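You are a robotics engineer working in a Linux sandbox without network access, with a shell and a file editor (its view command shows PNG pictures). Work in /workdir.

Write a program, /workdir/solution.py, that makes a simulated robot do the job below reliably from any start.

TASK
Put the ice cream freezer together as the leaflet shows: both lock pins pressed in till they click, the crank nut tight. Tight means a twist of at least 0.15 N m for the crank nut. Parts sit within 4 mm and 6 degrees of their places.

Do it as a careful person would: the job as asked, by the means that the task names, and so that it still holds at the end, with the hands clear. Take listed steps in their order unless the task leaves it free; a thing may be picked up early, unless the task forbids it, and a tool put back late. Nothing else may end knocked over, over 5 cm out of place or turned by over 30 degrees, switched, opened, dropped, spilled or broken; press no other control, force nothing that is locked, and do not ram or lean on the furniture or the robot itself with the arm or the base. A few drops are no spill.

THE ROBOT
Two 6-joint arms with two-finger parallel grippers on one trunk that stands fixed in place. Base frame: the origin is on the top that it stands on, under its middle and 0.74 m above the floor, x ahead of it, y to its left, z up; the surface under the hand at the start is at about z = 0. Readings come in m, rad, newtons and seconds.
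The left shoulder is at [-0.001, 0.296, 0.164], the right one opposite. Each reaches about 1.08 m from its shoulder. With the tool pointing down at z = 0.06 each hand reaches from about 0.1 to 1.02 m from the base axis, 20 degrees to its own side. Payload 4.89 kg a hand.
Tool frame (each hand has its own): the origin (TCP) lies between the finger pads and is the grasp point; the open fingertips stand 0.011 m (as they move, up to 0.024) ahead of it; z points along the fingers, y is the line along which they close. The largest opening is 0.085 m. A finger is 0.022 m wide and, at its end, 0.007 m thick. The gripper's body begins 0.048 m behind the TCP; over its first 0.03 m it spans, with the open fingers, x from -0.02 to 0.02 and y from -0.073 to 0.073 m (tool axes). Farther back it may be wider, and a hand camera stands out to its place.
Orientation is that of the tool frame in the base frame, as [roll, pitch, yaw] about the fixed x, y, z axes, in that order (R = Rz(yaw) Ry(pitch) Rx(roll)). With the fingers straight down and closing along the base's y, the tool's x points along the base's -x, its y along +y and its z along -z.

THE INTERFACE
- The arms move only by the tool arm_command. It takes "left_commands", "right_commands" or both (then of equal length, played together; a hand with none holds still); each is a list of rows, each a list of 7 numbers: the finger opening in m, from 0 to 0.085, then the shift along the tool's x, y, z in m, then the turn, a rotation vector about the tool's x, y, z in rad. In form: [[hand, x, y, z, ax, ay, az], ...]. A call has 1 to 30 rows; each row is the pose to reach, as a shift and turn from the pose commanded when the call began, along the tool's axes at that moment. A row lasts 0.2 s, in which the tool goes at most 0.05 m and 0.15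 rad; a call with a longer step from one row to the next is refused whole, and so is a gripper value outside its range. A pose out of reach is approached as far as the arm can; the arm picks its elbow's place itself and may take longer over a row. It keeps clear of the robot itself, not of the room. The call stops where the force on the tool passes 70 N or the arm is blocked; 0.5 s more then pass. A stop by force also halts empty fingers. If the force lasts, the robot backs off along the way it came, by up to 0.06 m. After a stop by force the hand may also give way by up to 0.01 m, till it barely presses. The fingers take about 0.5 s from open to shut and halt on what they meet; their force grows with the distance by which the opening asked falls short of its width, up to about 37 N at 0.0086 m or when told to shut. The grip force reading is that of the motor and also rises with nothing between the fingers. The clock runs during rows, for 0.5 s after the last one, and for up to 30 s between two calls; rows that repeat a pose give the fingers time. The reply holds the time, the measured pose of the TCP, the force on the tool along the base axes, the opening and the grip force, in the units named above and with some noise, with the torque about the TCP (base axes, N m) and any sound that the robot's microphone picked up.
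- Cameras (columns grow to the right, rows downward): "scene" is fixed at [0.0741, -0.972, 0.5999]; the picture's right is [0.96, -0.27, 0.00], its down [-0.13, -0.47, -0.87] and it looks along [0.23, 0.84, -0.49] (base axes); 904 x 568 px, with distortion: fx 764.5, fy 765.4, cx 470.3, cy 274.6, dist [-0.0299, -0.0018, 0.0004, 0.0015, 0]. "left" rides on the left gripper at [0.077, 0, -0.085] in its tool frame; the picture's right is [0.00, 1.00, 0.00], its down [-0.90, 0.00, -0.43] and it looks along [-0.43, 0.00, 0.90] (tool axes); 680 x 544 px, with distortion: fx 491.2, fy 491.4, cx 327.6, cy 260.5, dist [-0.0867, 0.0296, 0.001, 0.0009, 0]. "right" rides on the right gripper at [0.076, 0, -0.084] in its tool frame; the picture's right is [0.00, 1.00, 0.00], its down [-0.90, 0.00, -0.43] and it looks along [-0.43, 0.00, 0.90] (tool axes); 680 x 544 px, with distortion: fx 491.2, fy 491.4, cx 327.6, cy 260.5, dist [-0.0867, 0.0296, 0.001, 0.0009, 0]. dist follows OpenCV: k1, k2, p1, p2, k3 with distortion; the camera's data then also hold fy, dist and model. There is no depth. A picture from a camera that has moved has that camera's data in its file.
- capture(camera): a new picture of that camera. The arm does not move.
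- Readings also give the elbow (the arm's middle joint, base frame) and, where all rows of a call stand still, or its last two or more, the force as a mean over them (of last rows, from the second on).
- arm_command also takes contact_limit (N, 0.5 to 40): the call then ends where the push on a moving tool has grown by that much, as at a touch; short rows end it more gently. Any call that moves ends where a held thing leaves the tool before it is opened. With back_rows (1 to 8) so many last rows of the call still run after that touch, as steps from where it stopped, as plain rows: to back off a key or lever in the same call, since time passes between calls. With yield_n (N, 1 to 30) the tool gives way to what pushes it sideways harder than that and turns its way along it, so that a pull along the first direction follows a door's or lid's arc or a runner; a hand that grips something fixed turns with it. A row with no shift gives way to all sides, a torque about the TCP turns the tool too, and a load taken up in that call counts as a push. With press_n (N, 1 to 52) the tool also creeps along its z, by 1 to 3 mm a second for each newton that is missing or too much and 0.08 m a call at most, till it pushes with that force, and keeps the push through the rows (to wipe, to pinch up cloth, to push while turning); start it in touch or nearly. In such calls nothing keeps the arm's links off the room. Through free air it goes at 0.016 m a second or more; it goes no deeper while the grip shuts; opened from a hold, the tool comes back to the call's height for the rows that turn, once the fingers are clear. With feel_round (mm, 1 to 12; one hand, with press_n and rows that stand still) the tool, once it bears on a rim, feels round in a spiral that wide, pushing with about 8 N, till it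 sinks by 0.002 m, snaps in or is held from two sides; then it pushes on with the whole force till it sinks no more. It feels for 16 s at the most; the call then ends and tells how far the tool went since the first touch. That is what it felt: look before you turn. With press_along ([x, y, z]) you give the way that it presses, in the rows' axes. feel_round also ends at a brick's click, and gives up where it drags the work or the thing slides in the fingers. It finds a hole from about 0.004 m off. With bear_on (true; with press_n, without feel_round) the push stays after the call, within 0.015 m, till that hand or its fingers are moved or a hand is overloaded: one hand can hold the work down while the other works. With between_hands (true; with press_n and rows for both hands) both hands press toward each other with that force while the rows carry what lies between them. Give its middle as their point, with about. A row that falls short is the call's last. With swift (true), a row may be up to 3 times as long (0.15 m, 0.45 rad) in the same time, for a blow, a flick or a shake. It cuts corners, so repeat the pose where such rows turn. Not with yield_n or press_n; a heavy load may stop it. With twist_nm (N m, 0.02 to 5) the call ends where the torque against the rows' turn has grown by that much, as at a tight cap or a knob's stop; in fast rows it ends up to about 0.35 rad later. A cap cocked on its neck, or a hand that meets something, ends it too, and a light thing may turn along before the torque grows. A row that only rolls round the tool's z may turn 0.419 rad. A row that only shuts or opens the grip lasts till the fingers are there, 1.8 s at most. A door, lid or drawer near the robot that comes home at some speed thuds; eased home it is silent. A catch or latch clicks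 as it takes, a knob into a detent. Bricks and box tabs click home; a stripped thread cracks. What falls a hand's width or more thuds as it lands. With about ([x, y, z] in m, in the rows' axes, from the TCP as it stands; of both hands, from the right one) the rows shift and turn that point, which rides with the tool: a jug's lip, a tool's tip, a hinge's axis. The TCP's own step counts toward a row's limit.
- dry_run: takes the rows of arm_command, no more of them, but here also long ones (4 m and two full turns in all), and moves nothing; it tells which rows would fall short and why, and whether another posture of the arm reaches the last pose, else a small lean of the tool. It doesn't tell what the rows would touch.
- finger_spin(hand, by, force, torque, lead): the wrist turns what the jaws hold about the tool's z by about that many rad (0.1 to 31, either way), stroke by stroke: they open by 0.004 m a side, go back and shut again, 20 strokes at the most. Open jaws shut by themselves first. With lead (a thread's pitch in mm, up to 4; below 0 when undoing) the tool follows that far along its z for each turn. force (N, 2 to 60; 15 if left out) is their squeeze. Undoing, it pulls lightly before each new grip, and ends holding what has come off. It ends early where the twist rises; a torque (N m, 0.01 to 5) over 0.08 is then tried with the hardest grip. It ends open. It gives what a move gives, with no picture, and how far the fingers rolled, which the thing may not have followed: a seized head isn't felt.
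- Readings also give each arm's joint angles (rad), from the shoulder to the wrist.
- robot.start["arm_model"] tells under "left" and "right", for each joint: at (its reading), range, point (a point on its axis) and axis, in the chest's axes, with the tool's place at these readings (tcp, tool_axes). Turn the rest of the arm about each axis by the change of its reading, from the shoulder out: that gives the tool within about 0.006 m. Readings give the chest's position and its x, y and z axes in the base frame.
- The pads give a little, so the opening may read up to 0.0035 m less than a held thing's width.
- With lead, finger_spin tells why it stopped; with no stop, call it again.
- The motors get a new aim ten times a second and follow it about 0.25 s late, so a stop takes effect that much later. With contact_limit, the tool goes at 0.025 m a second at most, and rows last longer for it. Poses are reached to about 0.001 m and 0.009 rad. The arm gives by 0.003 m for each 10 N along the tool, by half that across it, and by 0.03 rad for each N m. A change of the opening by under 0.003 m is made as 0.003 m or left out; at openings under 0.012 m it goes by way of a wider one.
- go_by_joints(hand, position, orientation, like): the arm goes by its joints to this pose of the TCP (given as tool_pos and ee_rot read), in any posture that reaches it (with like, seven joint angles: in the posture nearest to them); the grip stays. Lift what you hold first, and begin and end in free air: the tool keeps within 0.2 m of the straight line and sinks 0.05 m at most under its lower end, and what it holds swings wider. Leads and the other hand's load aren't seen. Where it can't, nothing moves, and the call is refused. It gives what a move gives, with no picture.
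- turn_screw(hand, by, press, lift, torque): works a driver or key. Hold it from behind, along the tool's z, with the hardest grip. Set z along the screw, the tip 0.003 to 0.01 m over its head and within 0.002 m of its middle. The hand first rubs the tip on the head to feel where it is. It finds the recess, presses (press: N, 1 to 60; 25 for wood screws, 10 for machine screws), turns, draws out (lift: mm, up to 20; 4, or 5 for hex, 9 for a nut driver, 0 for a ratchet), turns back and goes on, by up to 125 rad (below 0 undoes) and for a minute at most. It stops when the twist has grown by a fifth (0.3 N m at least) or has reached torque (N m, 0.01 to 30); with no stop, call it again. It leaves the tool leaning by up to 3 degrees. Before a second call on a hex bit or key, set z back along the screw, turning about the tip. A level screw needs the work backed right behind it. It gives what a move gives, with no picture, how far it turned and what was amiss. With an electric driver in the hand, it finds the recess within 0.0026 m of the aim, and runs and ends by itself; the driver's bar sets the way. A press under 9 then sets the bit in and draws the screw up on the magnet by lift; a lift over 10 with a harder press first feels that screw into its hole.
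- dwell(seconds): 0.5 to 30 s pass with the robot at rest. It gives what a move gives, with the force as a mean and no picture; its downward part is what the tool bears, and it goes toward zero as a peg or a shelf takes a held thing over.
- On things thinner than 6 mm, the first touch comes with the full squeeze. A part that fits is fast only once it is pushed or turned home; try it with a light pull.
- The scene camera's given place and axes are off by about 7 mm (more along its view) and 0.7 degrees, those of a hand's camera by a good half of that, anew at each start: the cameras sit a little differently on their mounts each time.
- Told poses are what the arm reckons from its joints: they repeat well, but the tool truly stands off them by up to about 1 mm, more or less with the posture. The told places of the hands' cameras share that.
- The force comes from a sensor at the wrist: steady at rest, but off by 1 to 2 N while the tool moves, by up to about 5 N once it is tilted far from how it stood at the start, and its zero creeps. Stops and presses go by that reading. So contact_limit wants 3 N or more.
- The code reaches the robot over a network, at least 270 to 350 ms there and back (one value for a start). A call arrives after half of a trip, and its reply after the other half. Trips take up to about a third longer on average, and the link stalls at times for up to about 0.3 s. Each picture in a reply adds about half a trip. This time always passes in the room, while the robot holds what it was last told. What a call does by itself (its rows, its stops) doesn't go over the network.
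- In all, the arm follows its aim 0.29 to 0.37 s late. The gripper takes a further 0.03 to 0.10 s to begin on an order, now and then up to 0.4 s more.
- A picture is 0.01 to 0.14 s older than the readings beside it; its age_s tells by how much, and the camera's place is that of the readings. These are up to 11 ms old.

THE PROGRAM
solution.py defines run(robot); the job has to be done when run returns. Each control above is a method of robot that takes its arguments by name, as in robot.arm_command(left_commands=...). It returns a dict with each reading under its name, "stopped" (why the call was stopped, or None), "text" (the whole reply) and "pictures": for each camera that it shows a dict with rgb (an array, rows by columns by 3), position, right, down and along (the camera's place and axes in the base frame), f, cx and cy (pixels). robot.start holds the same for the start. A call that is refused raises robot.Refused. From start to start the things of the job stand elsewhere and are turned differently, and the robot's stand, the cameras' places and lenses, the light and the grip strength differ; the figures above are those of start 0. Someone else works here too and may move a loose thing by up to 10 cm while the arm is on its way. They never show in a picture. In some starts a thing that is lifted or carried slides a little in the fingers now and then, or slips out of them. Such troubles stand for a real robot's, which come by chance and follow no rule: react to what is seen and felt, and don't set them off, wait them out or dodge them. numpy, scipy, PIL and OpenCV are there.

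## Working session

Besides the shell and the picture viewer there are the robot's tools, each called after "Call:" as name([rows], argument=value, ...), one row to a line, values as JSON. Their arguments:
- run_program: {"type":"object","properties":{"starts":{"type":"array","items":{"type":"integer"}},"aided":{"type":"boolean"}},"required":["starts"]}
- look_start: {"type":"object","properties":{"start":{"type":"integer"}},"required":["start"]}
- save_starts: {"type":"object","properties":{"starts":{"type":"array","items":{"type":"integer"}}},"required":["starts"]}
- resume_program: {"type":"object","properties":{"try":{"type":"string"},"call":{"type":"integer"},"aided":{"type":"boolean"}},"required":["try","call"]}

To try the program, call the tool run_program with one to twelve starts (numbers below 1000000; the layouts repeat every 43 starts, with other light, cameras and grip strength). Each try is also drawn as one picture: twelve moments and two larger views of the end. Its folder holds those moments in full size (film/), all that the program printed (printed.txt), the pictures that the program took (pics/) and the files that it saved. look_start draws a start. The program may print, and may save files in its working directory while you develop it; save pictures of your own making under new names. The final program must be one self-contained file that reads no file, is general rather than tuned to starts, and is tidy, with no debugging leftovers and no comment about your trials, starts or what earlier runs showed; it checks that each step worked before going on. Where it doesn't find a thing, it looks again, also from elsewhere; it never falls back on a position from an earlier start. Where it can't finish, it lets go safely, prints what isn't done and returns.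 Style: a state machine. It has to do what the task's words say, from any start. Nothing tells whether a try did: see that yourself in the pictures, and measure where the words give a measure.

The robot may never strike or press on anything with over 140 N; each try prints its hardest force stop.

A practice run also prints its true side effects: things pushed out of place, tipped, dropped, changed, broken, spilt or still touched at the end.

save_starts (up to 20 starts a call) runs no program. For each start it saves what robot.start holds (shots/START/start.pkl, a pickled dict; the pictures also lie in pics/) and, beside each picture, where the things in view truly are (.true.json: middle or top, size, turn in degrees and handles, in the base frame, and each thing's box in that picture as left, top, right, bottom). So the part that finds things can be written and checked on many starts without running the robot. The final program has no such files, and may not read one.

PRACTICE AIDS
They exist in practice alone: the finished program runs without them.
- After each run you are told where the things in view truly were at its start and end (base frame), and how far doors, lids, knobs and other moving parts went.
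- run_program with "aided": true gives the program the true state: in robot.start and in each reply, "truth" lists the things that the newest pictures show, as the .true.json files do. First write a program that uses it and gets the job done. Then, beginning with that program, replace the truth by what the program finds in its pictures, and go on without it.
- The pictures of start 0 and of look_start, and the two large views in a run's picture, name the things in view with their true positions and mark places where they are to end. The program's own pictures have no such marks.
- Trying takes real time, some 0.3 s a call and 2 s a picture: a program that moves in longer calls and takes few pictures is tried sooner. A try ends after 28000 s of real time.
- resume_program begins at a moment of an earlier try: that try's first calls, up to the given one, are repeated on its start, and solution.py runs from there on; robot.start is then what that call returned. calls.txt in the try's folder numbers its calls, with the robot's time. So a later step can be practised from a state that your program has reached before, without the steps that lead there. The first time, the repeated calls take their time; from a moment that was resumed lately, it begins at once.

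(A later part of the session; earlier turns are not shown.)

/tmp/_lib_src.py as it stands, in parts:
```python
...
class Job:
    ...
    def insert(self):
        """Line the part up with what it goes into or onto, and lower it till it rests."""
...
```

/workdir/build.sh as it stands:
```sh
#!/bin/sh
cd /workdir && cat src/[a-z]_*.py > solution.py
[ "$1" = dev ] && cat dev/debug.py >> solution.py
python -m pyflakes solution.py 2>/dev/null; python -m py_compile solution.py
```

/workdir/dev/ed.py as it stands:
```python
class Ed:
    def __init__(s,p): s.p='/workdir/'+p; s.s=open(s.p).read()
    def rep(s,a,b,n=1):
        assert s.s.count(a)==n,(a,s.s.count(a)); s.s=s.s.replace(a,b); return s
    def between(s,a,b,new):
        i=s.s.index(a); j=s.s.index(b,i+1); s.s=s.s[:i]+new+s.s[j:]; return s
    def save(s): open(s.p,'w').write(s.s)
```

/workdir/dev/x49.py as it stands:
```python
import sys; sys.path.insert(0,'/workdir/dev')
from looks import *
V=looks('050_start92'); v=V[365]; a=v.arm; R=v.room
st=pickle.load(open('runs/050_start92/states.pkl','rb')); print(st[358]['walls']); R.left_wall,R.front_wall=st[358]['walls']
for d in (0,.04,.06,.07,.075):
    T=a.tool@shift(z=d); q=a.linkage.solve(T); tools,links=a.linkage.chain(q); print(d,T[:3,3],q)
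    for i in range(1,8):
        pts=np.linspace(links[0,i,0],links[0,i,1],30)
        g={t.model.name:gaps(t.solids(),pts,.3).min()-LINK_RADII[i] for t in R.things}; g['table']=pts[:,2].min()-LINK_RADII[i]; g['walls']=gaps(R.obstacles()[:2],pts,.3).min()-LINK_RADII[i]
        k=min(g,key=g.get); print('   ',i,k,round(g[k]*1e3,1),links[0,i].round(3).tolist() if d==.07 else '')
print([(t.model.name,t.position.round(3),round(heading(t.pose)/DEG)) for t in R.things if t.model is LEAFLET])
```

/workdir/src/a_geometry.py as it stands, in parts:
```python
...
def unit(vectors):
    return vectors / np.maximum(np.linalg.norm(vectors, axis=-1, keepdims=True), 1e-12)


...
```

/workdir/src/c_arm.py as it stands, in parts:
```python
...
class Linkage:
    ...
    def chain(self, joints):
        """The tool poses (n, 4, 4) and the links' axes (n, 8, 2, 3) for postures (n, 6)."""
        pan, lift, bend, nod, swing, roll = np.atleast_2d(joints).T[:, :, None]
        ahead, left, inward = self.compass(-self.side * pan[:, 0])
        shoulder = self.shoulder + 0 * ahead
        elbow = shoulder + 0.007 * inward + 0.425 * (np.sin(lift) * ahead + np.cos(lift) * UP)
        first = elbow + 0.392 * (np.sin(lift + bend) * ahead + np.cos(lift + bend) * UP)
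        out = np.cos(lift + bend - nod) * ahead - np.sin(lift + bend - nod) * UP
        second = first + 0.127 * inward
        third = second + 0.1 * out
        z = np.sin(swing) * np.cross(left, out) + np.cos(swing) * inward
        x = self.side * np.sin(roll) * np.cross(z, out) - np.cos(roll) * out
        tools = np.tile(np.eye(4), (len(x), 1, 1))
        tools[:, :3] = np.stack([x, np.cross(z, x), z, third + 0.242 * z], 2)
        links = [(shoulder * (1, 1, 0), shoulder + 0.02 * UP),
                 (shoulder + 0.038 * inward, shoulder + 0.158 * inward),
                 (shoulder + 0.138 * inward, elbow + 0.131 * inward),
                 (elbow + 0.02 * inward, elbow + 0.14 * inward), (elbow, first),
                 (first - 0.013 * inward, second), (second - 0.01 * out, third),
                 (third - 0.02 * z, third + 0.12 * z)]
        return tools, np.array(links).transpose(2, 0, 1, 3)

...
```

```bash
cd /workdir && sed -n 340,650p src/h_job.py
```

```text
            turned = self.freezer[0].pose @ level
            turned[:3, 3] = self.on_axis(part, height)
            return turned @ inverse(arm.hold)

        arm.travel(lookout(arm, self.on_axis(guide, step.clear - 30), self.sighting_distance(arm),
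                           heading(tool_at(guide, step.clear)), [guide, base]))
        views = [arm.look()]
        self.sight_freezer(views, parts)
        arm.travel(tool_at(guide, step.clear + 10))
        for _ in range(3):
            views[1:] = [arm.look()]
            self.sight_held(views[1])
            views[1].load = placed(arm.load, arm.tool)
            self.sight_freezer(views, parts)
            if np.linalg.norm(self.on_axis(guide, step.led) - self.on_axis(base, step.led)) > 5 * MM:
                raise Lost(f'the {guide.model.name} is not in line with the {base.model.name}')
            arm.settle(tool_at(guide, step.clear))
            for part, height in ((guide, step.led), (base, step.highest + 3), (base, step.lowest)):
                if thing.position[2] > height * MM and not self.lower(arm, tool_at(part, height), step.highest):
                    break
            if thing.position[2] < step.highest * MM:
                break
            print(f'the {thing.model.name} sticks {thing.position[2] / MM - step.seat:.0f} mm above its place')
            arm.slide(shift(z=(step.clear + 10) * MM - thing.position[2]) @ arm.tool, 0.01)
        else:
            self.plan.step = self.plan.target = None
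            raise Trouble(f'the {thing.model.name} does not go in')
        self.freezer.append(thing)
        if thing.model is NUT:
            return State.START_NUT
        if thing.model is PIN:    # it stands firmer with its tip in the tub's lug
            arm.slide(shift(z=step.lowest * MM - thing.position[2]) @ arm.tool, 0.0025, contact_limit=2 * TOUCH)
            arm.relax()
        self.check_seat(thing, self.let_go(arm))
        return State.PRESS if step.press and thing.position[2] > (step.seat + 1) * MM else self.advance()

    def sighting_distance(self, arm):
        """How far the camera must be from the freezer's top for the load to stay clear of it."""
        return 0.16 + max((solid.skin(0.02)[:, 2].max() for solid in arm.load), default=0.03)

    def lower(self, arm, tool, highest):
        """Lower what is held to a tool pose, feeling round where it catches; tells whether it got there."""
        for _ in range(2):
            far = np.linalg.norm((tool - arm.tool)[:3, 3]) > 0.05
            if not arm.slide(tool, 0.005 if far else 0.0025, contact_limit=TOUCH + 1):
                return True
            before = arm.held.position[2]
            if before < highest * MM:
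                break
            down = (-arm.tool[2, :3]).tolist()
            arm.command(arm.rows([arm.tool] * 2), press_n=9, feel_round=4, press_along=down)
            arm.relax()
            if not highest * MM < arm.held.position[2] < before - 1.5 * MM:
                break
            tool = frame((arm.tool - tool)[:3, 3] * (1, 1, 0)) @ tool
        return False

    def check_seat(self, thing, view):
        """Make sure from a picture that a part has stayed where it was let go."""
        trial, (off, tilt) = copy.copy(thing), self.step.slack
        spin = 2 if thing.model.period else 0.01
        match = fit([trial], [view], self.room.solids([thing]), freedom(off, 1, tilt, spin))
        if match.count > 20 and (match.trust < 0.36 or displacement(thing, trial) > 4 * off * MM):
            self.freezer.remove(thing)
            raise Lost(f'the {thing.model.name} is not in its place')
        if thing.model is PIN and match.trust > 0.45:
            thing.pose = trial.pose

    # ---------------------------------------------------------- pressing home

    def over(self, place, opening, without):
        """The handiest arm and upright tool pose that put the fingertips on a place."""
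        tools = [hand_at(place + UP * fingertip(opening), turn * DEG) for turn in range(0, 360, 15)]
        options = []
        for arm in self.arms:
            costs = risks(arm, [approach(tool) for tool in tools], opening, arm.partner.parks()[0], without)
            costs += 0.1 * np.abs([turn_of(inverse(arm.tool) @ tool)[2] for tool in tools])
            costs += arm is not self.plan.arm
            options.append((costs.min(), arm, tools[costs.argmin()]))
        cost, arm, tool = min(options, key=lambda option: option[0])
        if not np.isfinite(cost):
            raise NoWay('no hand can get over the freezer')
        arm.partner.park()
        arm.grip(opening)
        arm.travel(tool @ shift(z=-0.04))
        return arm, tool

    def press(self):
        """Press the part home with the fingertips, harder each time, till it is down at its seat."""
        step, thing = self.step, self.freezer[-1]
        opening, face = step.press[0] * MM, step.press[1] * MM
        arm, tool = self.over(thing.position + UP * face, opening, [thing, self.part(DASHER)])
        seat = (step.seat * MM + face) + fingertip(opening)
        goal = shift(z=seat - 0.005 - tool[2, 3]) @ tool
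        arm.settle(tool @ shift(z=-0.008))
        if not arm.slide(goal, 0.002, contact_limit=TOUCH):
            self.freezer.remove(thing)
            raise Lost(f'the fingers do not find the {thing.model.name}')
        clicked = False
        for force in (28, 28, 38, 50):
            reply = arm.command(arm.rows([arm.tool] * 10), press_n=force)
            clicked |= bool(reply.get('heard'))
            proud = arm.tool[2, 3] - seat
            if proud < (2 if clicked else 0.8) * MM:
                break
        arm.relax()
        thing.pose = frame(self.on_axis(self.part(step.base), step.seat + max(proud / MM, 0)))
        arm.back_off(0.05)
        if proud > 2 * MM:
            raise Trouble(f'the {thing.model.name} stays {proud / MM:.0f} mm proud')
        return self.advance()

    # ------------------------------------------------------------------ the nut

    def stroke(self, arm, angle, **options):
        """Turn the nut in the fingers while pressing on it, which keeps the dasher from turning along."""
        shares = np.r_[0, 0, np.linspace(0, 1, int(np.ceil(angle / 0.35)) + 1), 1, 1]
        return arm.command([[0.0, 0, 0, 0, 0, 0, angle * share] for share in shares], press_n=11, **options)

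    def start_nut(self):
        """Give the nut its first turn, so that it is safe to let go."""
        arm = self.carrier
        arm.held = None
        self.stroke(arm, 225 * DEG, twist_nm=SNUG)
        arm.relax()
        self.let_go(arm)
        return State.BRACE

    def sight_crank(self, arm):
        """Measure where the crank points, from a second side if that is not clear, and how high the nut stands."""
        crank, nut = self.part(CRANK), self.part(NUT)
        views, others = [], self.room.solids([crank, nut])
        for side in (0, 90 * DEG):
            arm.travel(lookout(arm, crank.position, 0.31, heading(arm.tool) + side, aim=10 * DEG))
            views.append(arm.look())
            trials = [Thing(CRANK, frame(crank.position) @ yawed(turn * DEG)) for turn in range(0, 360, 10)]
            match, best = best_fit(trials, views, others + nut.solids(), freedom(0.5, 1, 2, 4))
            if match.trust > 0.49:
                break
        crank.pose = best.pose
        if fit([nut], views, others + crank.solids(), freedom(1, 3, 0.01, 12)).trust < 0.42:
            self.freezer.remove(nut)
            raise Lost('the nut is not on the shaft')

    def brace(self):
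        """Put one hand's open fingers round the crank's knob."""
        crank, arm = self.part(CRANK), self.plan.arm
        arm.partner.park()
        self.sight_crank(arm)
        _, helper, fork, self.stroke_start = bracing(self.room, crank)
        if helper is None:
            raise NoWay('no hand can get at the crank')
        self.turner = helper.partner
        self.turner.park()
        helper.grip(FORK)
        helper.travel(fork @ shift(z=-HOVER))
        planned = copy.copy(crank)
        if fit([crank], [helper.look()], self.room.solids([crank]), freedom(1, 1, 0.5, 1)).trust < self.least_trust:
            raise Trouble("the crank's knob is not where it was")
        fork = carried(planned, crank, fork)
        helper.settle(fork @ shift(z=-HOVER + 0.01))
        if helper.slide(fork, 0.005, contact_limit=TOUCH):
            raise Trouble("the fingers do not get round the crank's knob")
        return State.TIGHTEN

    def reach_nut(self, turn=0.0):
        """Put the turning hand's open fingers round the nut, this far into a stroke; gives that pose."""
        arm, nut, tool = self.turner, self.part(NUT), self.stroke_start @ yawed(turn)
        arm.grip(LOOSE)
        arm.travel(tool @ shift(z=-0.06))
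        fit([nut], [arm.look()], self.room.solids([nut]), freedom(1, 0.5, 0.01, 12))
        tool[:2, 3] = nut.position[:2]
        arm.settle(tool @ shift(z=-0.05))
        if arm.slide(tool, 0.005, contact_limit=TOUCH):
            raise Trouble('the fingers do not get round the nut')
        arm.settle(tool)
        return tool

    def tighten(self):
        """Run the nut down in quick strokes; once it is snug, go on in small steps till it bears the twist."""
        arm, nut, start = self.turner, self.part(NUT), self.reach_nut()
        snug = False
        for _ in range(24):
            zero = arm.torque[2]
            arm.grip(0)
            if abs(arm.width / MM - GRIPS[NUT].width) > GRIPS[NUT].play:
                raise Lost('the fingers do not hold the nut')
            for _ in range(15 if snug else 1):
                reply = self.stroke(arm, STROKE / 15) if snug else self.stroke(arm, STROKE, twist_nm=SNUG)
                twist = arm.torque[2] - zero
                if twist > TWIST:
                    break
            give = arm.force[2] / STIFFNESS
            arm.grip(LOOSE)
            if snug and twist > TWIST:
                print(f'crank nut: tightened with {twist:.2f} N m')
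                nut.pose = raised(nut.pose, self.step.seat)
                arm.roll(0, give)
                return State.ALIGN
            snug = bool(reply['stopped']) or twist > SNUG / 2
            arm.roll(turn_of(inverse(arm.tool) @ start)[2], give)
            arm.settle(start, 0.8 * MM)
        raise Trouble('the nut does not get tight')

    def align(self):
        """Check that the nut is right down, and turn the crank by it to where the leaflet shows it."""
        arm, crank, nut = self.turner, self.part(CRANK), self.part(NUT)
        arm.back_off(0.05)
        fit([nut], [arm.look()], self.room.solids([nut]), freedom(0.4, 3, 0.01, 12))
        if nut.position[2] / MM > self.step.seat + 3.5:
            raise Trouble('the nut is tight before it is down')
        arm.partner.back_off(HOVER)
        arm.partner.park()
        for _ in range(3):
            self.sight_crank(arm)
            miss = wrapped(heading(crank.pose) - heading(self.freezer[0].pose) - CRANK_ANGLE, np.pi)
            if abs(miss) < 3 * DEG:
                break
            self.reach_nut(max(-miss, 0))
            arm.grip(0)
            arm.roll(miss, twist_nm=SNUG / 2)
            arm.grip(LOOSE)
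            arm.back_off(0.05)
        return self.advance()

    # ------------------------------------------------- troubles, and the end

    def withdraw(self):
        """Take the hands out of wherever they are, lifting what they hold."""
        for arm in sorted(self.arms, key=lambda arm: arm.tool[2, 2]):
            arm.relax()
            if arm.width < 1.5 * MM:
                arm.held = None
            elif not arm.held and arm.opening == 0:
                arm.grip(min(arm.width + 0.012, OPEN))
            for _ in range(5):
                if arm.present_clearances(arm.joints[None])[0, 0] > 0.012:
                    break
                arm.slide(shift(z=0.04) @ arm.tool if arm.held else arm.tool @ shift(z=-0.04), 0.01)

    def inspect(self):
        """Look, from another side each time, whether a part that was lost has fallen into or onto its place."""
        step, plan, room = self.step, self.plan, self.room
        arm, seat = plan.arm, self.freezer[0].pose @ shift(step.along * MM)
        room.things = [thing for thing in room.things if thing is not plan.thing]
        arm.partner.park()
        arm.grip(OPEN)
        arm.travel(lookout(arm, raised(seat, 200)[:3, 3], 0.28, self.effort * 50 * DEG))
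        turns = np.arange(0, step.model.period, 12 * DEG) if step.model in (DASHER, CRANK, NUT) else [0]
        trials = [Thing(step.model, seat @ shift(z=height * MM) @ yawed(turn))
                  for height in (step.seat, step.highest - 4) for turn in turns]
        off, tilt = step.slack
        match, best = best_fit(trials, [arm.look()], room.solids(), freedom(off, 2, tilt, 4 if any(turns) else 0.3))
        if match.trust < self.least_trust + 0.1:
            return State.SURVEY
        plan.thing = best
        room.things.append(best)
        if best.position[2] > step.highest * MM:
            return State.CHOOSE
        self.freezer.append(best)
        return self.make_fast()

    def recover(self):
        """Get the hands free, and decide from the last trouble where to go on."""
        (state, trouble), plan = self.mishap, self.plan
        self.withdraw()
        if isinstance(trouble, Lost) and plan:
            self.upset.add(plan.thing.model)
        if len(self.freezer) > self.done + 1:
            return self.make_fast()
        if self.carrier or not plan or plan.thing in self.freezer:
            return State.SURVEY
        if state is State.PICK and isinstance(trouble, NoWay):
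            self.banned.append((plan.arm, np.r_[plan.arm.linkage.solve(plan.tool)[0, :5], np.nan]))
            return State.CHOOSE
        if state is State.INSERT and plan.step and plan.step.model not in (CRANK, NUT) \
                and np.linalg.norm((plan.thing.pose - plan.target)[:2, 3]) < 0.04:
            return State.INSPECT
        if state is State.CHOOSE and plan.thing.model is self.step.model and not self.loose(self.step.model):
            return State.INSPECT
        return State.SURVEY

    def finish(self):
        """Take both hands well clear."""
        self.withdraw()
        for arm in self.arms:
            arm.park()
        if self.done == len(STEPS):
            print('The freezer is put together.')
        return State.END

    def give_up(self):
        """Put down what is held, clear the hands and say what is left."""
        print('Not done:', ', '.join(step.model.name for step in STEPS[self.done:]))
        self.withdraw()
        if self.carrier:
            self.plan.step = self.plan.target = None
            self.carry()
            self.set_down()
        return State.FINISH


def run(robot):
    Job(robot).run()
```

```bash
cd /workdir && export OMP_NUM_THREADS=1 OPENBLAS_NUM_THREADS=1; grep -n -i -B6 -A8 "blocked" runs/050_start92/log.txt | cut -c1-260; python dev/x49.py
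```

```text
94-PICK: the fingers do not hold the lock pin
95-[recover #328-330 t553 cpu0] 
96-[survey #330-358 t607 cpu6] 
97-[choose #358-358 t607 cpu1] lock pin r 60>-30 c2.6 at [ 0.577 -0.129  0.011]
98-   #361 confirm  pin:(-1.6,-0.2,-0.4) t90.0/90 0.57/118
99-   #365 confirm  pin:(-0.9,0.6,-0.8) t90.0/90 0.57/106
100:   #371 r {'contact_limit': 5} z38.8 F[1.6, 0.4, 0.1] Tz0.03 w0.036  row 16 (right hand): the arm was blocked (forearm on something outside); the command
101-[pick #358-371 t638 cpu1] 
102-PICK: the fingers met something on their way to the lock pin
103-[recover #371-373 t641 cpu0] 
104-[survey #373-400 t693 cpu7] 
105-[choose #400-400 t693 cpu1] lock pin l 60>-30 c3.2 at [ 0.577 -0.13   0.01 ]
106-   #405 confirm  pin:(-0.7,-0.3,-0.3) t90.0/90 0.66/118
107-   #409 confirm  pin:(-0.1,0.2,-1.0) t90.0/90 0.59/104
108-[pick #400-420 t735 cpu1] 
(np.float64(652.0000000000013), np.float64(788.0000000000008))
0 [ 0.51 -0.19  0.06] [[-0.15  0.67  2.61  4.11  0.84  2.6 ]]
    1 crank nut 98.0 
    2 crank nut 104.8 
    3 tub 242.0 
    4 table 67.1 
    5 table 67.1 
    6 table 59.7 
    7 bush 64.6 
0.04 [ 0.54 -0.16  0.04] [[-0.06  0.75  2.49  4.12  0.9   2.67]]
    1 crank nut 102.6 
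    2 table 110.0 
    3 tub 242.0 
    4 table 44.0 
    5 table 44.0 
    6 table 36.3 
    7 pin holder 53.7 
0.06 [ 0.55 -0.15  0.03] [[-0.02  0.78  2.44  4.12  0.93  2.7 ]]
    1 table 104.0 
    2 table 110.0 
    3 tub 242.0 
    4 table 32.9 
    5 table 32.9 
    6 table 25.1 
    7 table 51.5 
0.07 [ 0.56 -0.15  0.03] [[-0.01  0.8   2.41  4.12  0.95  2.72]]
    1 table 104.0 [[0.06, -0.382, 0.164], [0.061, -0.262, 0.164]]
    2 table 110.0 [[0.061, -0.282, 0.164], [0.365, -0.284, 0.461]]
    3 tub 242.0 [[0.364, -0.395, 0.461], [0.365, -0.275, 0.461]]
    4 table 27.5 [[0.364, -0.415, 0.461], [0.338, -0.415, 0.069]]
    5 table 27.5 [[0.338, -0.428, 0.069], [0.339, -0.288, 0.069]]
    6 table 19.6 [[0.333, -0.288, 0.062], [0.4, -0.288, 0.148]]
    7 table 46.5 [[0.388, -0.3, 0.158], [0.478, -0.218, 0.089]]
0.075 [ 0.56 -0.14  0.03] [[0.   0.81 2.4  4.12 0.95 2.72]]
    1 table 104.0 
    2 table 110.0 
    3 tub 242.0 
    4 table 24.7 
    5 table 24.7 
    6 table 16.8 
    7 table 44.0 
[('leaflet', array([0.69, 0.16, 0.  ]), -89)]
```

```bash
cd /workdir && ls runs/050_start92 runs/050_start92/film | head -50; sed -n '368,374p' runs/050_start92/calls.txt | cut -c1-400; grep -i "blocked" -r runs/*/log.txt | cut -c1-200
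```

```text
runs/050_start92:
calls.txt
film
film.png
log.txt
looks.pkl
pics
printed.txt
solution.py
states.pkl

runs/050_start92/film:
00_0s.png
01_41s.png
02_94s.png
03_138s.png
04_200s.png
05_312s.png
06_436s.png
07_666s.png
08_786s.png
09_921s.png
10_1138s.png
11_1289s.png
368 631.4 s arm_command
369 632.9 s arm_command
370 633.3 s dry_run
371 638.3 s arm_command
372 638.6 s dry_run
373 641.1 s arm_command
374 641.6 s dry_run
runs/050_start92/log.txt:   #371 r {'contact_limit': 5} z38.8 F[1.6, 0.4, 0.1] Tz0.03 w0.036  row 16 (right hand): the arm was blocked (forearm on something outside); the command
```

View /workdir/runs/050_start92/film/07_666s.png

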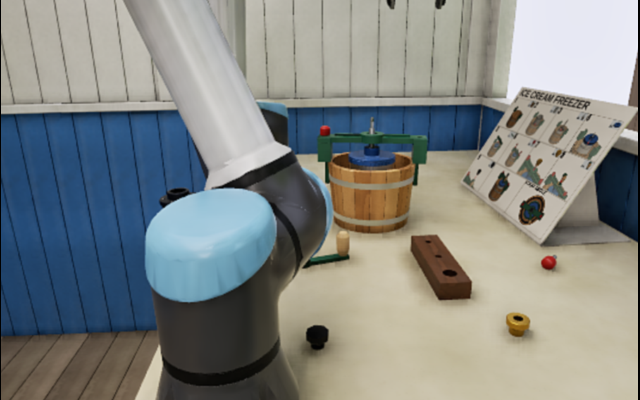

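```bash
cd /workdir && sed -n '80,108p' runs/050_start92/log.txt | cut -c1-330
```

```text
[choose #277-277 t465 cpu2] lock pin r* 0>0 c3.8 at [ 0.295 -0.276  0.011]
   #282 confirm  pin:(-1.2,0.7,-0.1) t90.0/90 0.59/120
   #286 confirm  pin:(-0.7,0.7,-1.1) t90.0/90 0.51/110
[pick #277-297 t500 cpu1] 
   #298 sight_held  pin:(-0.2,0.1,-1.2) t90.7/90 0.63/102 0.63/102 0.63/102 0.61/104 0.28/100 0.63/102 0.62/104 0.59/100 0.62/102 0.48/76 0.51/108 d[-0.1 -0.1 -0.3] r[-0.  -0.7  0.2]
[carry #297-298 t500 cpu0] lock pin r* 0>1 c3.8 at [ 0.295 -0.276  0.086]
   #301 sight_held  pin:(0.0,1.1,-0.6) t89.9/89 0.63/102 0.63/102 0.63/102 0.62/102 0.30/100 0.63/102 0.62/102 0.55/90 0.55/106 0.48/78 0.48/108 d[ 0.1 -0.  -0.2] r[-0.   0.2 -0. ]
   #305 r {'contact_limit': 5} z25.2 F[0.2, 0.0, 0.7] Tz0.01 w0.0216  row 11 (right hand): touch; the comm
   #309 confirm  pin:(-0.9,0.5,-0.8) t90.0/90 0.53/106
[set_down #298-309 t516 cpu1] 
[choose #309-309 t516 cpu1] lock pin r 60>-30 c3.0 at [ 0.519 -0.163  0.01 ]
   #314 confirm  pin:(-1.6,0.2,-0.2) t90.0/90 0.55/118
   #318 confirm  pin:(-0.8,0.5,-0.7) t90.0/90 0.58/106
[pick #309-328 t550 cpu1] 
PICK: the fingers do not hold the lock pin
[recover #328-330 t553 cpu0] 
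[survey #330-358 t607 cpu6] 
[choose #358-358 t607 cpu1] lock pin r 60>-30 c2.6 at [ 0.577 -0.129  0.011]
   #361 confirm  pin:(-1.6,-0.2,-0.4) t90.0/90 0.57/118
   #365 confirm  pin:(-0.9,0.6,-0.8) t90.0/90 0.57/106
   #371 r {'contact_limit': 5} z38.8 F[1.6, 0.4, 0.1] Tz0.03 w0.036  row 16 (right hand): the arm was blocked (forearm on something outside); the command
[pick #358-371 t638 cpu1] 
PICK: the fingers met something on their way to the lock pin
[recover #371-373 t641 cpu0] 
[survey #373-400 t693 cpu7] 
[choose #400-400 t693 cpu1] lock pin l 60>-30 c3.2 at [ 0.577 -0.13   0.01 ]
   #405 confirm  pin:(-0.7,-0.3,-0.3) t90.0/90 0.66/118
   #409 confirm  pin:(-0.1,0.2,-1.0) t90.0/90 0.59/104
[pick #400-420 t735 cpu1] 
```

```bash
cd /workdir && export OMP_NUM_THREADS=1 OPENBLAS_NUM_THREADS=1; python - <<'E'
import sys; sys.path.insert(0,'dev')
from ed import Ed
Ed('src/c_arm.py').rep("(elbow + 0.02 * inward, elbow + 0.14 * inward), (elbow, first),","(elbow + 0.02 * inward, elbow + 0.14 * inward), (elbow, first + 0.033 * unit(first - elbow)),").save()
E
grep -n "def unit" -A4 src/a_geometry.py; ./build.sh dev; (python dev/sim.py $(seq 0 2 32) > /tmp/s0.txt 2>&1 &) ; timeout 560 python dev/sim.py $(seq 1 2 31) > /tmp/s1.txt 2>&1; sleep 10; cat /tmp/s0.txt /tmp/s1.txt | sort -n | cut -c1-220
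```

```text
86:def unit(vectors):
87-    return vectors / np.maximum(np.linalg.norm(vectors, axis=-1, keepdims=True), 1e-12)
88-
89-
90-def ramp(value, zero, one):
0 ok 22s ush r*0>0 1.3 | pin l*-15>-15 3.9 | 3
1 ok 35s pin r*-15>-15 4.2 | pin r*15>15 5.3 | 3
2 ok 17s pin r60>-30 3.6 | 3
3 ok 20s pin r*0>0 2.9 | ank r60>60 3.9 | 3
4 ok 47s pin r*0>0 3.6 | ush l*60>-30 6.8 | 3
5 ok 18s pin r60>-30 5.3 | 3
6 ok 31s ush r*30>30 2.2 | pin r*0>0 3.8 | nut r*-30>-30 2.6 | 3
7 ok 13s - | 3
8 ok 24s ush r*0>0 1.0 | pin r*45>45 4.0 | - | 3
9 ok 32s pin r*-15>-15 3.4 | pin r*30>30 6.1 | nut r*-30>-30 2.7 | 3
10 ok 18s 3
11 ok 15s pin l30>-60 3.6 | pin r*45>45 5.2 | - | 52
12 ok 19s 3
13 ok 27s pin l*0>0 4.0 | nut r*15>15 1.7 | -57
14 ok 18s 3
15 ok 31s pin r*0>0 2.6 | pin r*-15>-15 3.2 | 3
16 ok 30s pin r*15>15 3.0 | <pick: the left arm finds no clear way> | nut r*30>30 2.4 | 3
17 ok 55s pin l30>-60 3.8 | ush r*60>-30 6.1 | 3
18 ok 38s - | pin r*0>0 3.9 | pin r*60>60 5.4 | nut r*15>15 1.9 | 3
19 ok 28s pin r*-30>-30 3.8 | ush r*-15>54 3.0 | 3
20 ok 30s pin r*15>15 2.9 | ush r*E0>0 6.4 | nut r*30>30 2.3 | 3
21 ok 23s pin r*60>60 5.2 | nut r*15>15 1.7 | 3
22 ok 16s 3
23 ok 24s pin r*E0>0 6.8 | 3
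24 ok 22s ush r*0>0 0.9 | pin r*0>0 4.9 | 3
25 ok 18s 3
26 ok 26s pin r*0>0 3.6 | pin r*-30>-30 4.6 | 3
27 ok 20s pin r*0>0 3.0 | 3
28 ok 22s ush r*0>0 1.0 | pin r*0>0 3.6 | 3
29 ok 29s pin r*0>0 4.0 | pin r*-15>-15 6.2 | 3
30 ok 32s pin r*0>0 3.9 | 3
31 ok 29s pin r*0>0 3.0 | ush r*60>-30 5.9 | 3
```

```bash
cd /workdir; cat /tmp/s0.txt /tmp/s1.txt | sort -n | cut -c1-220 | tail -4; grep -n "0.033 \* unit" src/c_arm.py; pgrep -af sim.py
```

```text
29 ok 29s pin r*0>0 4.0 | pin r*-15>-15 6.2 | 3
30 ok 32s pin r*0>0 3.9 | 3
31 ok 29s pin r*0>0 3.0 | ush r*60>-30 5.9 | 3
32 ok 16s pin r30>-60 3.8 | 3
167:                 (elbow + 0.02 * inward, elbow + 0.14 * inward), (elbow, first + 0.033 * unit(first - elbow)),
```

Call:
run_program(starts=[74,92,130,133,134,138,140,145,146,149,152,158], aided=true)

```text
start 74: the program ran to its end; ended at 964 s after 597 calls; force stops 0; side effects: none; picture: runs/051_start74/film.png
truly, at the start (base frame, m): freezer tub middle [0.315, 0.024, 0.094], turned -86.0 degrees; cream can middle [0.425, 0.269, 0.064], turned -165.0 degrees; dasher middle [0.431, 0.429, 0.104], turned 137.0 degrees; can lid middle [0.214, 0.266, 0.015], turned -148.0 degrees; freezer bridge middle [0.499, -0.257, 0.009], turned -101.0 degrees; bearing bush middle [0.554, -0.302, 0.012], turned 94.0 degrees; freezer crank middle [0.213, -0.166, 0.026], turned 4.0 degrees; lock pin middle [0.221, -0.419, 0.011], turned -168.0 degrees; lock pin middle [0.379, -0.426, 0.011], turned 30.0 degrees; crank nut middle [0.286, -0.255, 0.012], turned 18.0 degrees; leaflet middle [0.648, 0.107, 0.133], turned -102.0 degrees; pin holder middle [0.375, -0.23, 0.015], turned -90.0 degrees
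truly, at the end (base frame, m): freezer tub middle [0.315, 0.025, 0.094], turned -87.0 degrees; cream can middle [0.316, 0.025, 0.08], turned 168.0 degrees; can lid middle [0.316, 0.025, 0.15], turned 144.0 degrees; freezer bridge middle [0.315, 0.025, 0.185], turned -87.0 degrees; bearing bush middle [0.316, 0.025, 0.192], turned 31.0 degrees; freezer crank middle [0.288, 0.001, 0.231], turned -140.0 degrees; lock pin middle [0.309, 0.125, 0.186], turned 113.0 degrees; lock pin middle [0.321, -0.075, 0.186], turned -100.0 degrees; crank nut middle [0.316, 0.025, 0.231], turned 17.0 degrees
crank nut: tightened with 0.33 N m
The freezer is put together.

start 92: the program ran to its end; ended at 1139 s after 646 calls; force stops 0; side effects: none; picture: runs/051_start92/film.png
truly, at the start (base frame, m): freezer tub middle [0.3, 0.128, 0.094], turned 169.0 degrees; cream can middle [0.49, 0.333, 0.064], turned 72.0 degrees; dasher middle [0.443, 0.488, 0.104], turned 64.0 degrees; can lid middle [0.227, 0.319, 0.015], turned -103.0 degrees; freezer bridge middle [0.137, -0.212, 0.009], turned -167.0 degrees; bearing bush middle [0.147, -0.258, 0.012], turned -36.0 degrees; freezer crank middle [0.182, -0.074, 0.026], turned 15.0 degrees; lock pin middle [0.299, -0.276, 0.011], turned 17.0 degrees; lock pin middle [0.488, 0.05, 0.011], turned 89.0 degrees; crank nut middle [0.16, -0.314, 0.012], turned 79.0 degrees; pin holder middle [0.375, -0.13, 0.015], turned -90.0 degrees; leaflet middle [0.693, 0.161, 0.133], turned -89.0 degrees
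truly, at the end (base frame, m): freezer tub middle [0.3, 0.128, 0.094], turned 169.0 degrees; cream can middle [0.301, 0.127, 0.08], turned 40.0 degrees; dasher middle [0.302, 0.128, 0.124], turned 4.0 degrees; can lid middle [0.302, 0.128, 0.15], turned -115.0 degrees; freezer bridge middle [0.301, 0.127, 0.185], turned -11.0 degrees; bearing bush middle [0.301, 0.128, 0.192], turned -68.0 degrees; freezer crank middle [0.318, 0.095, 0.231], turned -64.0 degrees; lock pin middle [0.398, 0.109, 0.186], turned -44.0 degrees; lock pin middle [0.202, 0.146, 0.186], turned 149.0 degrees; crank nut middle [0.302, 0.128, 0.231], turned 174.0 degrees
crank nut: tightened with 0.29 N m
The freezer is put together.

start 130: the program ran to its end; ended at 1059 s after 638 calls; force stops 0; side effects: none; picture: runs/051_start130/film.png
truly, at the start (base frame, m): freezer tub middle [0.318, 0.035, 0.094], turned 179.0 degrees; cream can middle [0.447, 0.248, 0.064], turned -48.0 degrees; dasher middle [0.449, 0.474, 0.104], turned -122.0 degrees; can lid middle [0.29, 0.272, 0.015], turned -153.0 degrees; freezer bridge middle [0.457, -0.208, 0.009], turned -85.0 degrees; bearing bush middle [0.492, -0.225, 0.013], turned 114.0 degrees; lock pin middle [0.664, -0.183, 0.011], turned -19.0 degrees; lock pin middle [0.596, -0.181, 0.011], turned -58.0 degrees; crank nut middle [0.268, -0.148, 0.012], turned 29.0 degrees; leaflet middle [0.681, 0.088, 0.133], turned -93.0 degrees; pin holder middle [0.375, -0.18, 0.015], turned -90.0 degrees
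truly, at the end (base frame, m): freezer tub middle [0.318, 0.035, 0.094], turned 179.0 degrees; cream can middle [0.319, 0.034, 0.08], turned -90.0 degrees; dasher middle [0.319, 0.035, 0.124], turned 177.0 degrees; can lid middle [0.319, 0.034, 0.15], turned 166.0 degrees; freezer bridge middle [0.319, 0.034, 0.185], turned -1.0 degrees; bearing bush middle [0.32, 0.035, 0.192], turned -156.0 degrees; freezer crank middle [0.341, 0.005, 0.231], turned -53.0 degrees; lock pin middle [0.418, 0.033, 0.186], turned -49.0 degrees; lock pin middle [0.218, 0.036, 0.186], turned -114.0 degrees; crank nut middle [0.319, 0.035, 0.231], turned 36.0 degrees
crank nut: tightened with 0.33 N m
The freezer is put together.

start 133: the program ran to its end; ended at 1085 s after 634 calls; force stops 0; side effects: none; picture: runs/051_start133/film.png
truly, at the start (base frame, m): freezer tub middle [0.221, 0.005, 0.094], turned 178.0 degrees; cream can middle [0.502, 0.215, 0.064], turned -64.0 degrees; dasher middle [0.3, 0.391, 0.104], turned -154.0 degrees; freezer bridge middle [0.508, -0.111, 0.009], turned -91.0 degrees; bearing bush middle [0.568, -0.207, 0.012], turned -16.0 degrees; lock pin middle [0.232, -0.327, 0.011], turned -140.0 degrees; lock pin middle [0.223, -0.161, 0.011], turned 94.0 degrees; crank nut middle [0.298, -0.322, 0.012], turned -83.0 degrees; leaflet middle [0.683, 0.01, 0.133], turned -91.0 degrees; pin holder middle [0.375, -0.23, 0.015], turned -90.0 degrees
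truly, at the end (base frame, m): freezer tub middle [0.221, 0.005, 0.094], turned 178.0 degrees; cream can middle [0.221, 0.004, 0.08], turned -107.0 degrees; can lid middle [0.221, 0.005, 0.15], turned -54.0 degrees; freezer bridge middle [0.221, 0.005, 0.185], turned 178.0 degrees; bearing bush middle [0.221, 0.005, 0.192], turned 139.0 degrees; freezer crank middle [0.243, -0.024, 0.231], turned -54.0 degrees; lock pin middle [0.121, 0.009, 0.186], turned 38.0 degrees; lock pin middle [0.321, 0.002, 0.186], turned 152.0 degrees; crank nut middle [0.222, 0.005, 0.231], turned -83.0 degrees
crank nut: tightened with 0.30 N m
The freezer is put together.

start 134: the program ran to its end; ended at 917 s after 559 calls; force stops 0; side effects: none; picture: runs/051_start134/film.png
truly, at the start (base frame, m): freezer tub middle [0.304, 0.121, 0.094], turned 22.0 degrees; cream can middle [0.459, 0.337, 0.064], turned 81.0 degrees; dasher middle [0.462, 0.489, 0.104], turned -92.0 degrees; can lid middle [0.292, 0.369, 0.015], turned 71.0 degrees; freezer bridge middle [0.491, -0.233, 0.009], turned -103.0 degrees; bearing bush middle [0.222, -0.221, 0.012], turned -23.0 degrees; freezer crank middle [0.173, -0.038, 0.026], turned 1.0 degrees; lock pin middle [0.153, -0.288, 0.011], turned -25.0 degrees; lock pin middle [0.513, -0.045, 0.011], turned -2.0 degrees; crank nut middle [0.286, -0.256, 0.012], turned -28.0 degrees; pin holder middle [0.375, -0.13, 0.015], turned -90.0 degrees; leaflet middle [0.678, 0.102, 0.133], turned -92.0 degrees
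truly, at the end (base frame, m): freezer tub middle [0.304, 0.121, 0.094], turned 22.0 degrees; cream can middle [0.305, 0.12, 0.08], turned 42.0 degrees; can lid middle [0.305, 0.121, 0.15], turned 92.0 degrees; freezer bridge middle [0.304, 0.121, 0.185], turned -158.0 degrees; bearing bush middle [0.304, 0.121, 0.192], turned 79.0 degrees; freezer crank middle [0.336, 0.102, 0.231], turned -32.0 degrees; lock pin middle [0.212, 0.084, 0.186], turned -138.0 degrees; lock pin middle [0.397, 0.159, 0.186], turned -137.0 degrees; crank nut middle [0.305, 0.121, 0.231], turned -8.0 degrees
crank nut: tightened with 0.29 N m
The freezer is put together.

start 138: the program ran to its end; ended at 1219 s after 740 calls; force stops 0; side effects: none; picture: runs/051_start138/film.png
truly, at the start (base frame, m): freezer tub middle [0.375, -0.129, 0.094], turned 89.0 degrees; cream can middle [0.431, 0.078, 0.064], turned 86.0 degrees; dasher middle [0.483, 0.267, 0.104], turned 174.0 degrees; can lid middle [0.244, 0.117, 0.015], turned 27.0 degrees; freezer bridge middle [0.51, -0.378, 0.009], turned -97.0 degrees; bearing bush middle [0.385, -0.566, 0.012], turned -97.0 degrees; freezer crank middle [0.192, -0.149, 0.026], turned 105.0 degrees; crank nut middle [0.156, -0.53, 0.012], turned -178.0 degrees; leaflet middle [0.67, -0.096, 0.133], turned -90.0 degrees
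truly, at the end (base frame, m): freezer tub middle [0.375, -0.129, 0.094], turned 89.0 degrees; cream can middle [0.374, -0.129, 0.08], turned 54.0 degrees; can lid middle [0.374, -0.129, 0.15], turned 16.0 degrees; freezer bridge middle [0.374, -0.13, 0.185], turned -91.0 degrees; bearing bush middle [0.374, -0.13, 0.192], turned -26.0 degrees; freezer crank middle [0.404, -0.108, 0.231], turned 36.0 degrees; lock pin middle [0.376, -0.029, 0.186], turned -66.0 degrees; lock pin middle [0.373, -0.229, 0.186], turned 157.0 degrees; crank nut middle [0.375, -0.129, 0.231], turned 35.0 degrees
INSERT: the lock pin slipped out of the fingers
crank nut: tightened with 0.29 N m
The freezer is put together.

start 140: the program ran to its end; ended at 985 s after 631 calls; force stops 0; side effects: none; picture: runs/051_start140/film.png
truly, at the start (base frame, m): freezer tub middle [0.358, -0.064, 0.094], turned -89.0 degrees; cream can middle [0.37, 0.174, 0.064], turned -105.0 degrees; dasher middle [0.449, 0.361, 0.104], turned -139.0 degrees; can lid middle [0.2, 0.156, 0.015], turned -170.0 degrees; freezer bridge middle [0.506, -0.232, 0.009], turned -89.0 degrees; bearing bush middle [0.402, -0.486, 0.012], turned -124.0 degrees; freezer crank middle [0.195, -0.282, 0.026], turned -139.0 degrees; lock pin middle [0.298, -0.238, 0.011], turned 97.0 degrees; lock pin middle [0.233, -0.392, 0.011], turned 62.0 degrees; crank nut middle [0.436, -0.249, 0.012], turned -163.0 degrees; leaflet middle [0.686, 0.005, 0.133], turned -92.0 degrees; pin holder middle [0.375, -0.33, 0.015], turned -90.0 degrees
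truly, at the end (base frame, m): freezer tub middle [0.358, -0.064, 0.094], turned -89.0 degrees; cream can middle [0.358, -0.065, 0.08], turned -136.0 degrees; can lid middle [0.359, -0.064, 0.15], turned 179.0 degrees; freezer bridge middle [0.359, -0.064, 0.185], turned -89.0 degrees; bearing bush middle [0.359, -0.064, 0.192], turned -55.0 degrees; freezer crank middle [0.331, -0.087, 0.231], turned -141.0 degrees; lock pin middle [0.357, 0.036, 0.186], turned 151.0 degrees; lock pin middle [0.359, -0.164, 0.186], turned -103.0 degrees; crank nut middle [0.359, -0.064, 0.231], turned -172.0 degrees
PICK: the fingers do not hold the bush
crank nut: tightened with 0.31 N m
The freezer is put together.

start 145: the program ran to its end; ended at 1026 s after 623 calls; force stops 0; side effects: none; picture: runs/051_start145/film.png
truly, at the start (base frame, m): freezer tub middle [0.373, -0.006, 0.094], turned -90.0 degrees; cream can middle [0.487, 0.297, 0.064], turned -15.0 degrees; dasher middle [0.542, 0.441, 0.104], turned -91.0 degrees; can lid middle [0.219, 0.222, 0.015], turned -149.0 degrees; freezer bridge middle [0.493, -0.272, 0.009], turned 100.0 degrees; bearing bush middle [0.28, -0.431, 0.012], turned 148.0 degrees; freezer crank middle [0.175, 0.059, 0.026], turned 14.0 degrees; lock pin middle [0.239, -0.248, 0.011], turned -134.0 degrees; lock pin middle [0.512, 0.105, 0.011], turned -62.0 degrees; crank nut middle [0.213, -0.446, 0.012], turned -21.0 degrees; leaflet middle [0.683, 0.076, 0.133], turned -87.0 degrees; pin holder middle [0.375, -0.23, 0.015], turned -90.0 degrees
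truly, at the end (base frame, m): freezer tub middle [0.373, -0.006, 0.094], turned -90.0 degrees; cream can middle [0.373, -0.007, 0.08], turned -65.0 degrees; can lid middle [0.374, -0.007, 0.15], turned -160.0 degrees; freezer bridge middle [0.373, -0.006, 0.185], turned -90.0 degrees; bearing bush middle [0.374, -0.007, 0.192], turned 177.0 degrees; freezer crank middle [0.345, -0.03, 0.231], turned -142.0 degrees; lock pin middle [0.373, -0.106, 0.186], turned -121.0 degrees; lock pin middle [0.374, 0.094, 0.186], turned -110.0 degrees; crank nut middle [0.374, -0.007, 0.231], turned -20.0 degrees
crank nut: tightened with 0.31 N m
The freezer is put together.

start 146: the program ran to its end; ended at 1053 s after 618 calls; force stops 0; side effects: none; picture: runs/051_start146/film.png
truly, at the start (base frame, m): freezer tub middle [0.222, 0.094, 0.094], turned -65.0 degrees; cream can middle [0.44, 0.208, 0.064], turned -65.0 degrees; dasher middle [0.459, 0.426, 0.104], turned 20.0 degrees; can lid middle [0.186, 0.354, 0.015], turned -16.0 degrees; freezer bridge middle [0.447, -0.205, 0.009], turned -87.0 degrees; bearing bush middle [0.522, -0.139, 0.012], turned -129.0 degrees; freezer crank middle [0.232, -0.232, 0.026], turned 121.0 degrees; lock pin middle [0.439, -0.053, 0.011], turned -165.0 degrees; lock pin middle [0.264, -0.409, 0.011], turned 120.0 degrees; crank nut middle [0.287, -0.146, 0.012], turned 39.0 degrees; leaflet middle [0.65, 0.168, 0.133], turned -97.0 degrees; pin holder middle [0.375, -0.18, 0.015], turned -90.0 degrees
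truly, at the end (base frame, m): freezer tub middle [0.222, 0.094, 0.094], turned -65.0 degrees; cream can middle [0.222, 0.093, 0.08], turned -90.0 degrees; can lid middle [0.221, 0.094, 0.15], turned -23.0 degrees; freezer bridge middle [0.221, 0.094, 0.185], turned 115.0 degrees; bearing bush middle [0.222, 0.094, 0.192], turned -78.0 degrees; freezer crank middle [0.204, 0.061, 0.231], turned -119.0 degrees; lock pin middle [0.264, 0.003, 0.186], turned -26.0 degrees; lock pin middle [0.18, 0.185, 0.186], turned -1.0 degrees; crank nut middle [0.222, 0.094, 0.231], turned 36.0 degrees
PICK: the fingers do not hold the lock pin
crank nut: tightened with 0.29 N m
The freezer is put together.

start 149: the program ran to its end; ended at 1090 s after 660 calls; force stops 0; side effects: none; picture: runs/051_start149/film.png
truly, at the start (base frame, m): freezer tub middle [0.267, 0.03, 0.094], turned 67.0 degrees; cream can middle [0.488, 0.234, 0.064], turned -56.0 degrees; dasher middle [0.493, 0.06, 0.104], turned -99.0 degrees; can lid middle [0.221, 0.281, 0.015], turned 7.0 degrees; freezer bridge middle [0.543, -0.373, 0.009], turned 111.0 degrees; bearing bush middle [0.354, -0.326, 0.013], turned 113.0 degrees; freezer crank middle [0.226, -0.252, 0.026], turned 74.0 degrees; lock pin middle [0.438, -0.032, 0.011], turned -105.0 degrees; lock pin middle [0.284, -0.352, 0.011], turned 14.0 degrees; crank nut middle [0.229, -0.363, 0.012], turned 169.0 degrees; leaflet middle [0.683, 0.032, 0.133], turned -89.0 degrees; pin holder middle [0.379, -0.27, 0.015], turned -70.0 degrees
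truly, at the end (base frame, m): freezer tub middle [0.267, 0.03, 0.094], turned 67.0 degrees; cream can middle [0.269, 0.03, 0.08], turned -111.0 degrees; dasher middle [0.268, 0.03, 0.124], turned -116.0 degrees; can lid middle [0.268, 0.029, 0.15], turned -52.0 degrees; freezer bridge middle [0.268, 0.03, 0.185], turned -113.0 degrees; bearing bush middle [0.268, 0.029, 0.192], turned -144.0 degrees; freezer crank middle [0.304, 0.039, 0.231], turned 15.0 degrees; lock pin middle [0.307, 0.121, 0.186], turned -114.0 degrees; lock pin middle [0.228, -0.062, 0.186], turned -122.0 degrees; crank nut middle [0.268, 0.03, 0.231], turned 155.0 degrees
crank nut: tightened with 0.30 N m
The freezer is put together.

start 152: the program ran to its end; ended at 1070 s after 622 calls; force stops 0; side effects: none; picture: runs/051_start152/film.png
truly, at the start (base frame, m): freezer tub middle [0.396, 0.015, 0.094], turned -80.0 degrees; cream can middle [0.431, 0.267, 0.064], turned 40.0 degrees; dasher middle [0.585, 0.361, 0.104], turned -58.0 degrees; can lid middle [0.147, 0.229, 0.015], turned 129.0 degrees; freezer bridge middle [0.482, -0.323, 0.009], turned -89.0 degrees; bearing bush middle [0.301, -0.194, 0.012], turned -93.0 degrees; freezer crank middle [0.372, -0.432, 0.026], turned 149.0 degrees; lock pin middle [0.418, -0.3, 0.011], turned 75.0 degrees; lock pin middle [0.607, -0.282, 0.011], turned 1.0 degrees; crank nut middle [0.251, -0.438, 0.012], turned 98.0 degrees; leaflet middle [0.668, 0.019, 0.133], turned -87.0 degrees; pin holder middle [0.375, -0.23, 0.015], turned -90.0 degrees
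truly, at the end (base frame, m): freezer tub middle [0.396, 0.015, 0.094], turned -80.0 degrees; cream can middle [0.396, 0.015, 0.08], turned 20.0 degrees; can lid middle [0.396, 0.015, 0.15], turned 126.0 degrees; freezer bridge middle [0.396, 0.015, 0.185], turned -80.0 degrees; bearing bush middle [0.397, 0.015, 0.192], turned -72.0 degrees; freezer crank middle [0.372, -0.013, 0.231], turned -132.0 degrees; lock pin middle [0.414, -0.083, 0.186], turned -165.0 degrees; lock pin middle [0.378, 0.113, 0.186], turned 121.0 degrees; crank nut middle [0.397, 0.015, 0.231], turned 163.0 degrees
PICK: the fingers do not hold the lid
crank nut: tightened with 0.31 N m
The freezer is put together.

start 158: the program ran to its end; ended at 1010 s after 627 calls; force stops 0; side effects: none; picture: runs/051_start158/film.png
truly, at the start (base frame, m): freezer tub middle [0.366, 0.028, 0.094], turned -90.0 degrees; cream can middle [0.159, 0.135, 0.064], turned 125.0 degrees; dasher middle [0.406, 0.236, 0.104], turned 65.0 degrees; freezer bridge middle [0.525, -0.309, 0.009], turned -120.0 degrees; bearing bush middle [0.206, -0.36, 0.012], turned -44.0 degrees; freezer crank middle [0.206, -0.27, 0.026], turned 154.0 degrees; lock pin middle [0.536, -0.075, 0.011], turned -27.0 degrees; lock pin middle [0.509, 0.009, 0.011], turned -4.0 degrees; crank nut middle [0.286, -0.154, 0.012], turned -140.0 degrees; leaflet middle [0.694, 0.062, 0.133], turned -90.0 degrees; pin holder middle [0.375, -0.23, 0.015], turned -90.0 degrees
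truly, at the end (base frame, m): freezer tub middle [0.366, 0.028, 0.094], turned -90.0 degrees; cream can middle [0.367, 0.029, 0.08], turned 114.0 degrees; can lid middle [0.367, 0.03, 0.15], turned 112.0 degrees; freezer bridge middle [0.366, 0.029, 0.185], turned -90.0 degrees; bearing bush middle [0.367, 0.03, 0.192], turned -55.0 degrees; freezer crank middle [0.396, 0.053, 0.231], turned 37.0 degrees; lock pin middle [0.366, 0.128, 0.186], turned 105.0 degrees; lock pin middle [0.366, -0.072, 0.186], turned -103.0 degrees; crank nut middle [0.367, 0.031, 0.231], turned -154.0 degrees
crank nut: tightened with 0.30 N m
The freezer is put together.
```

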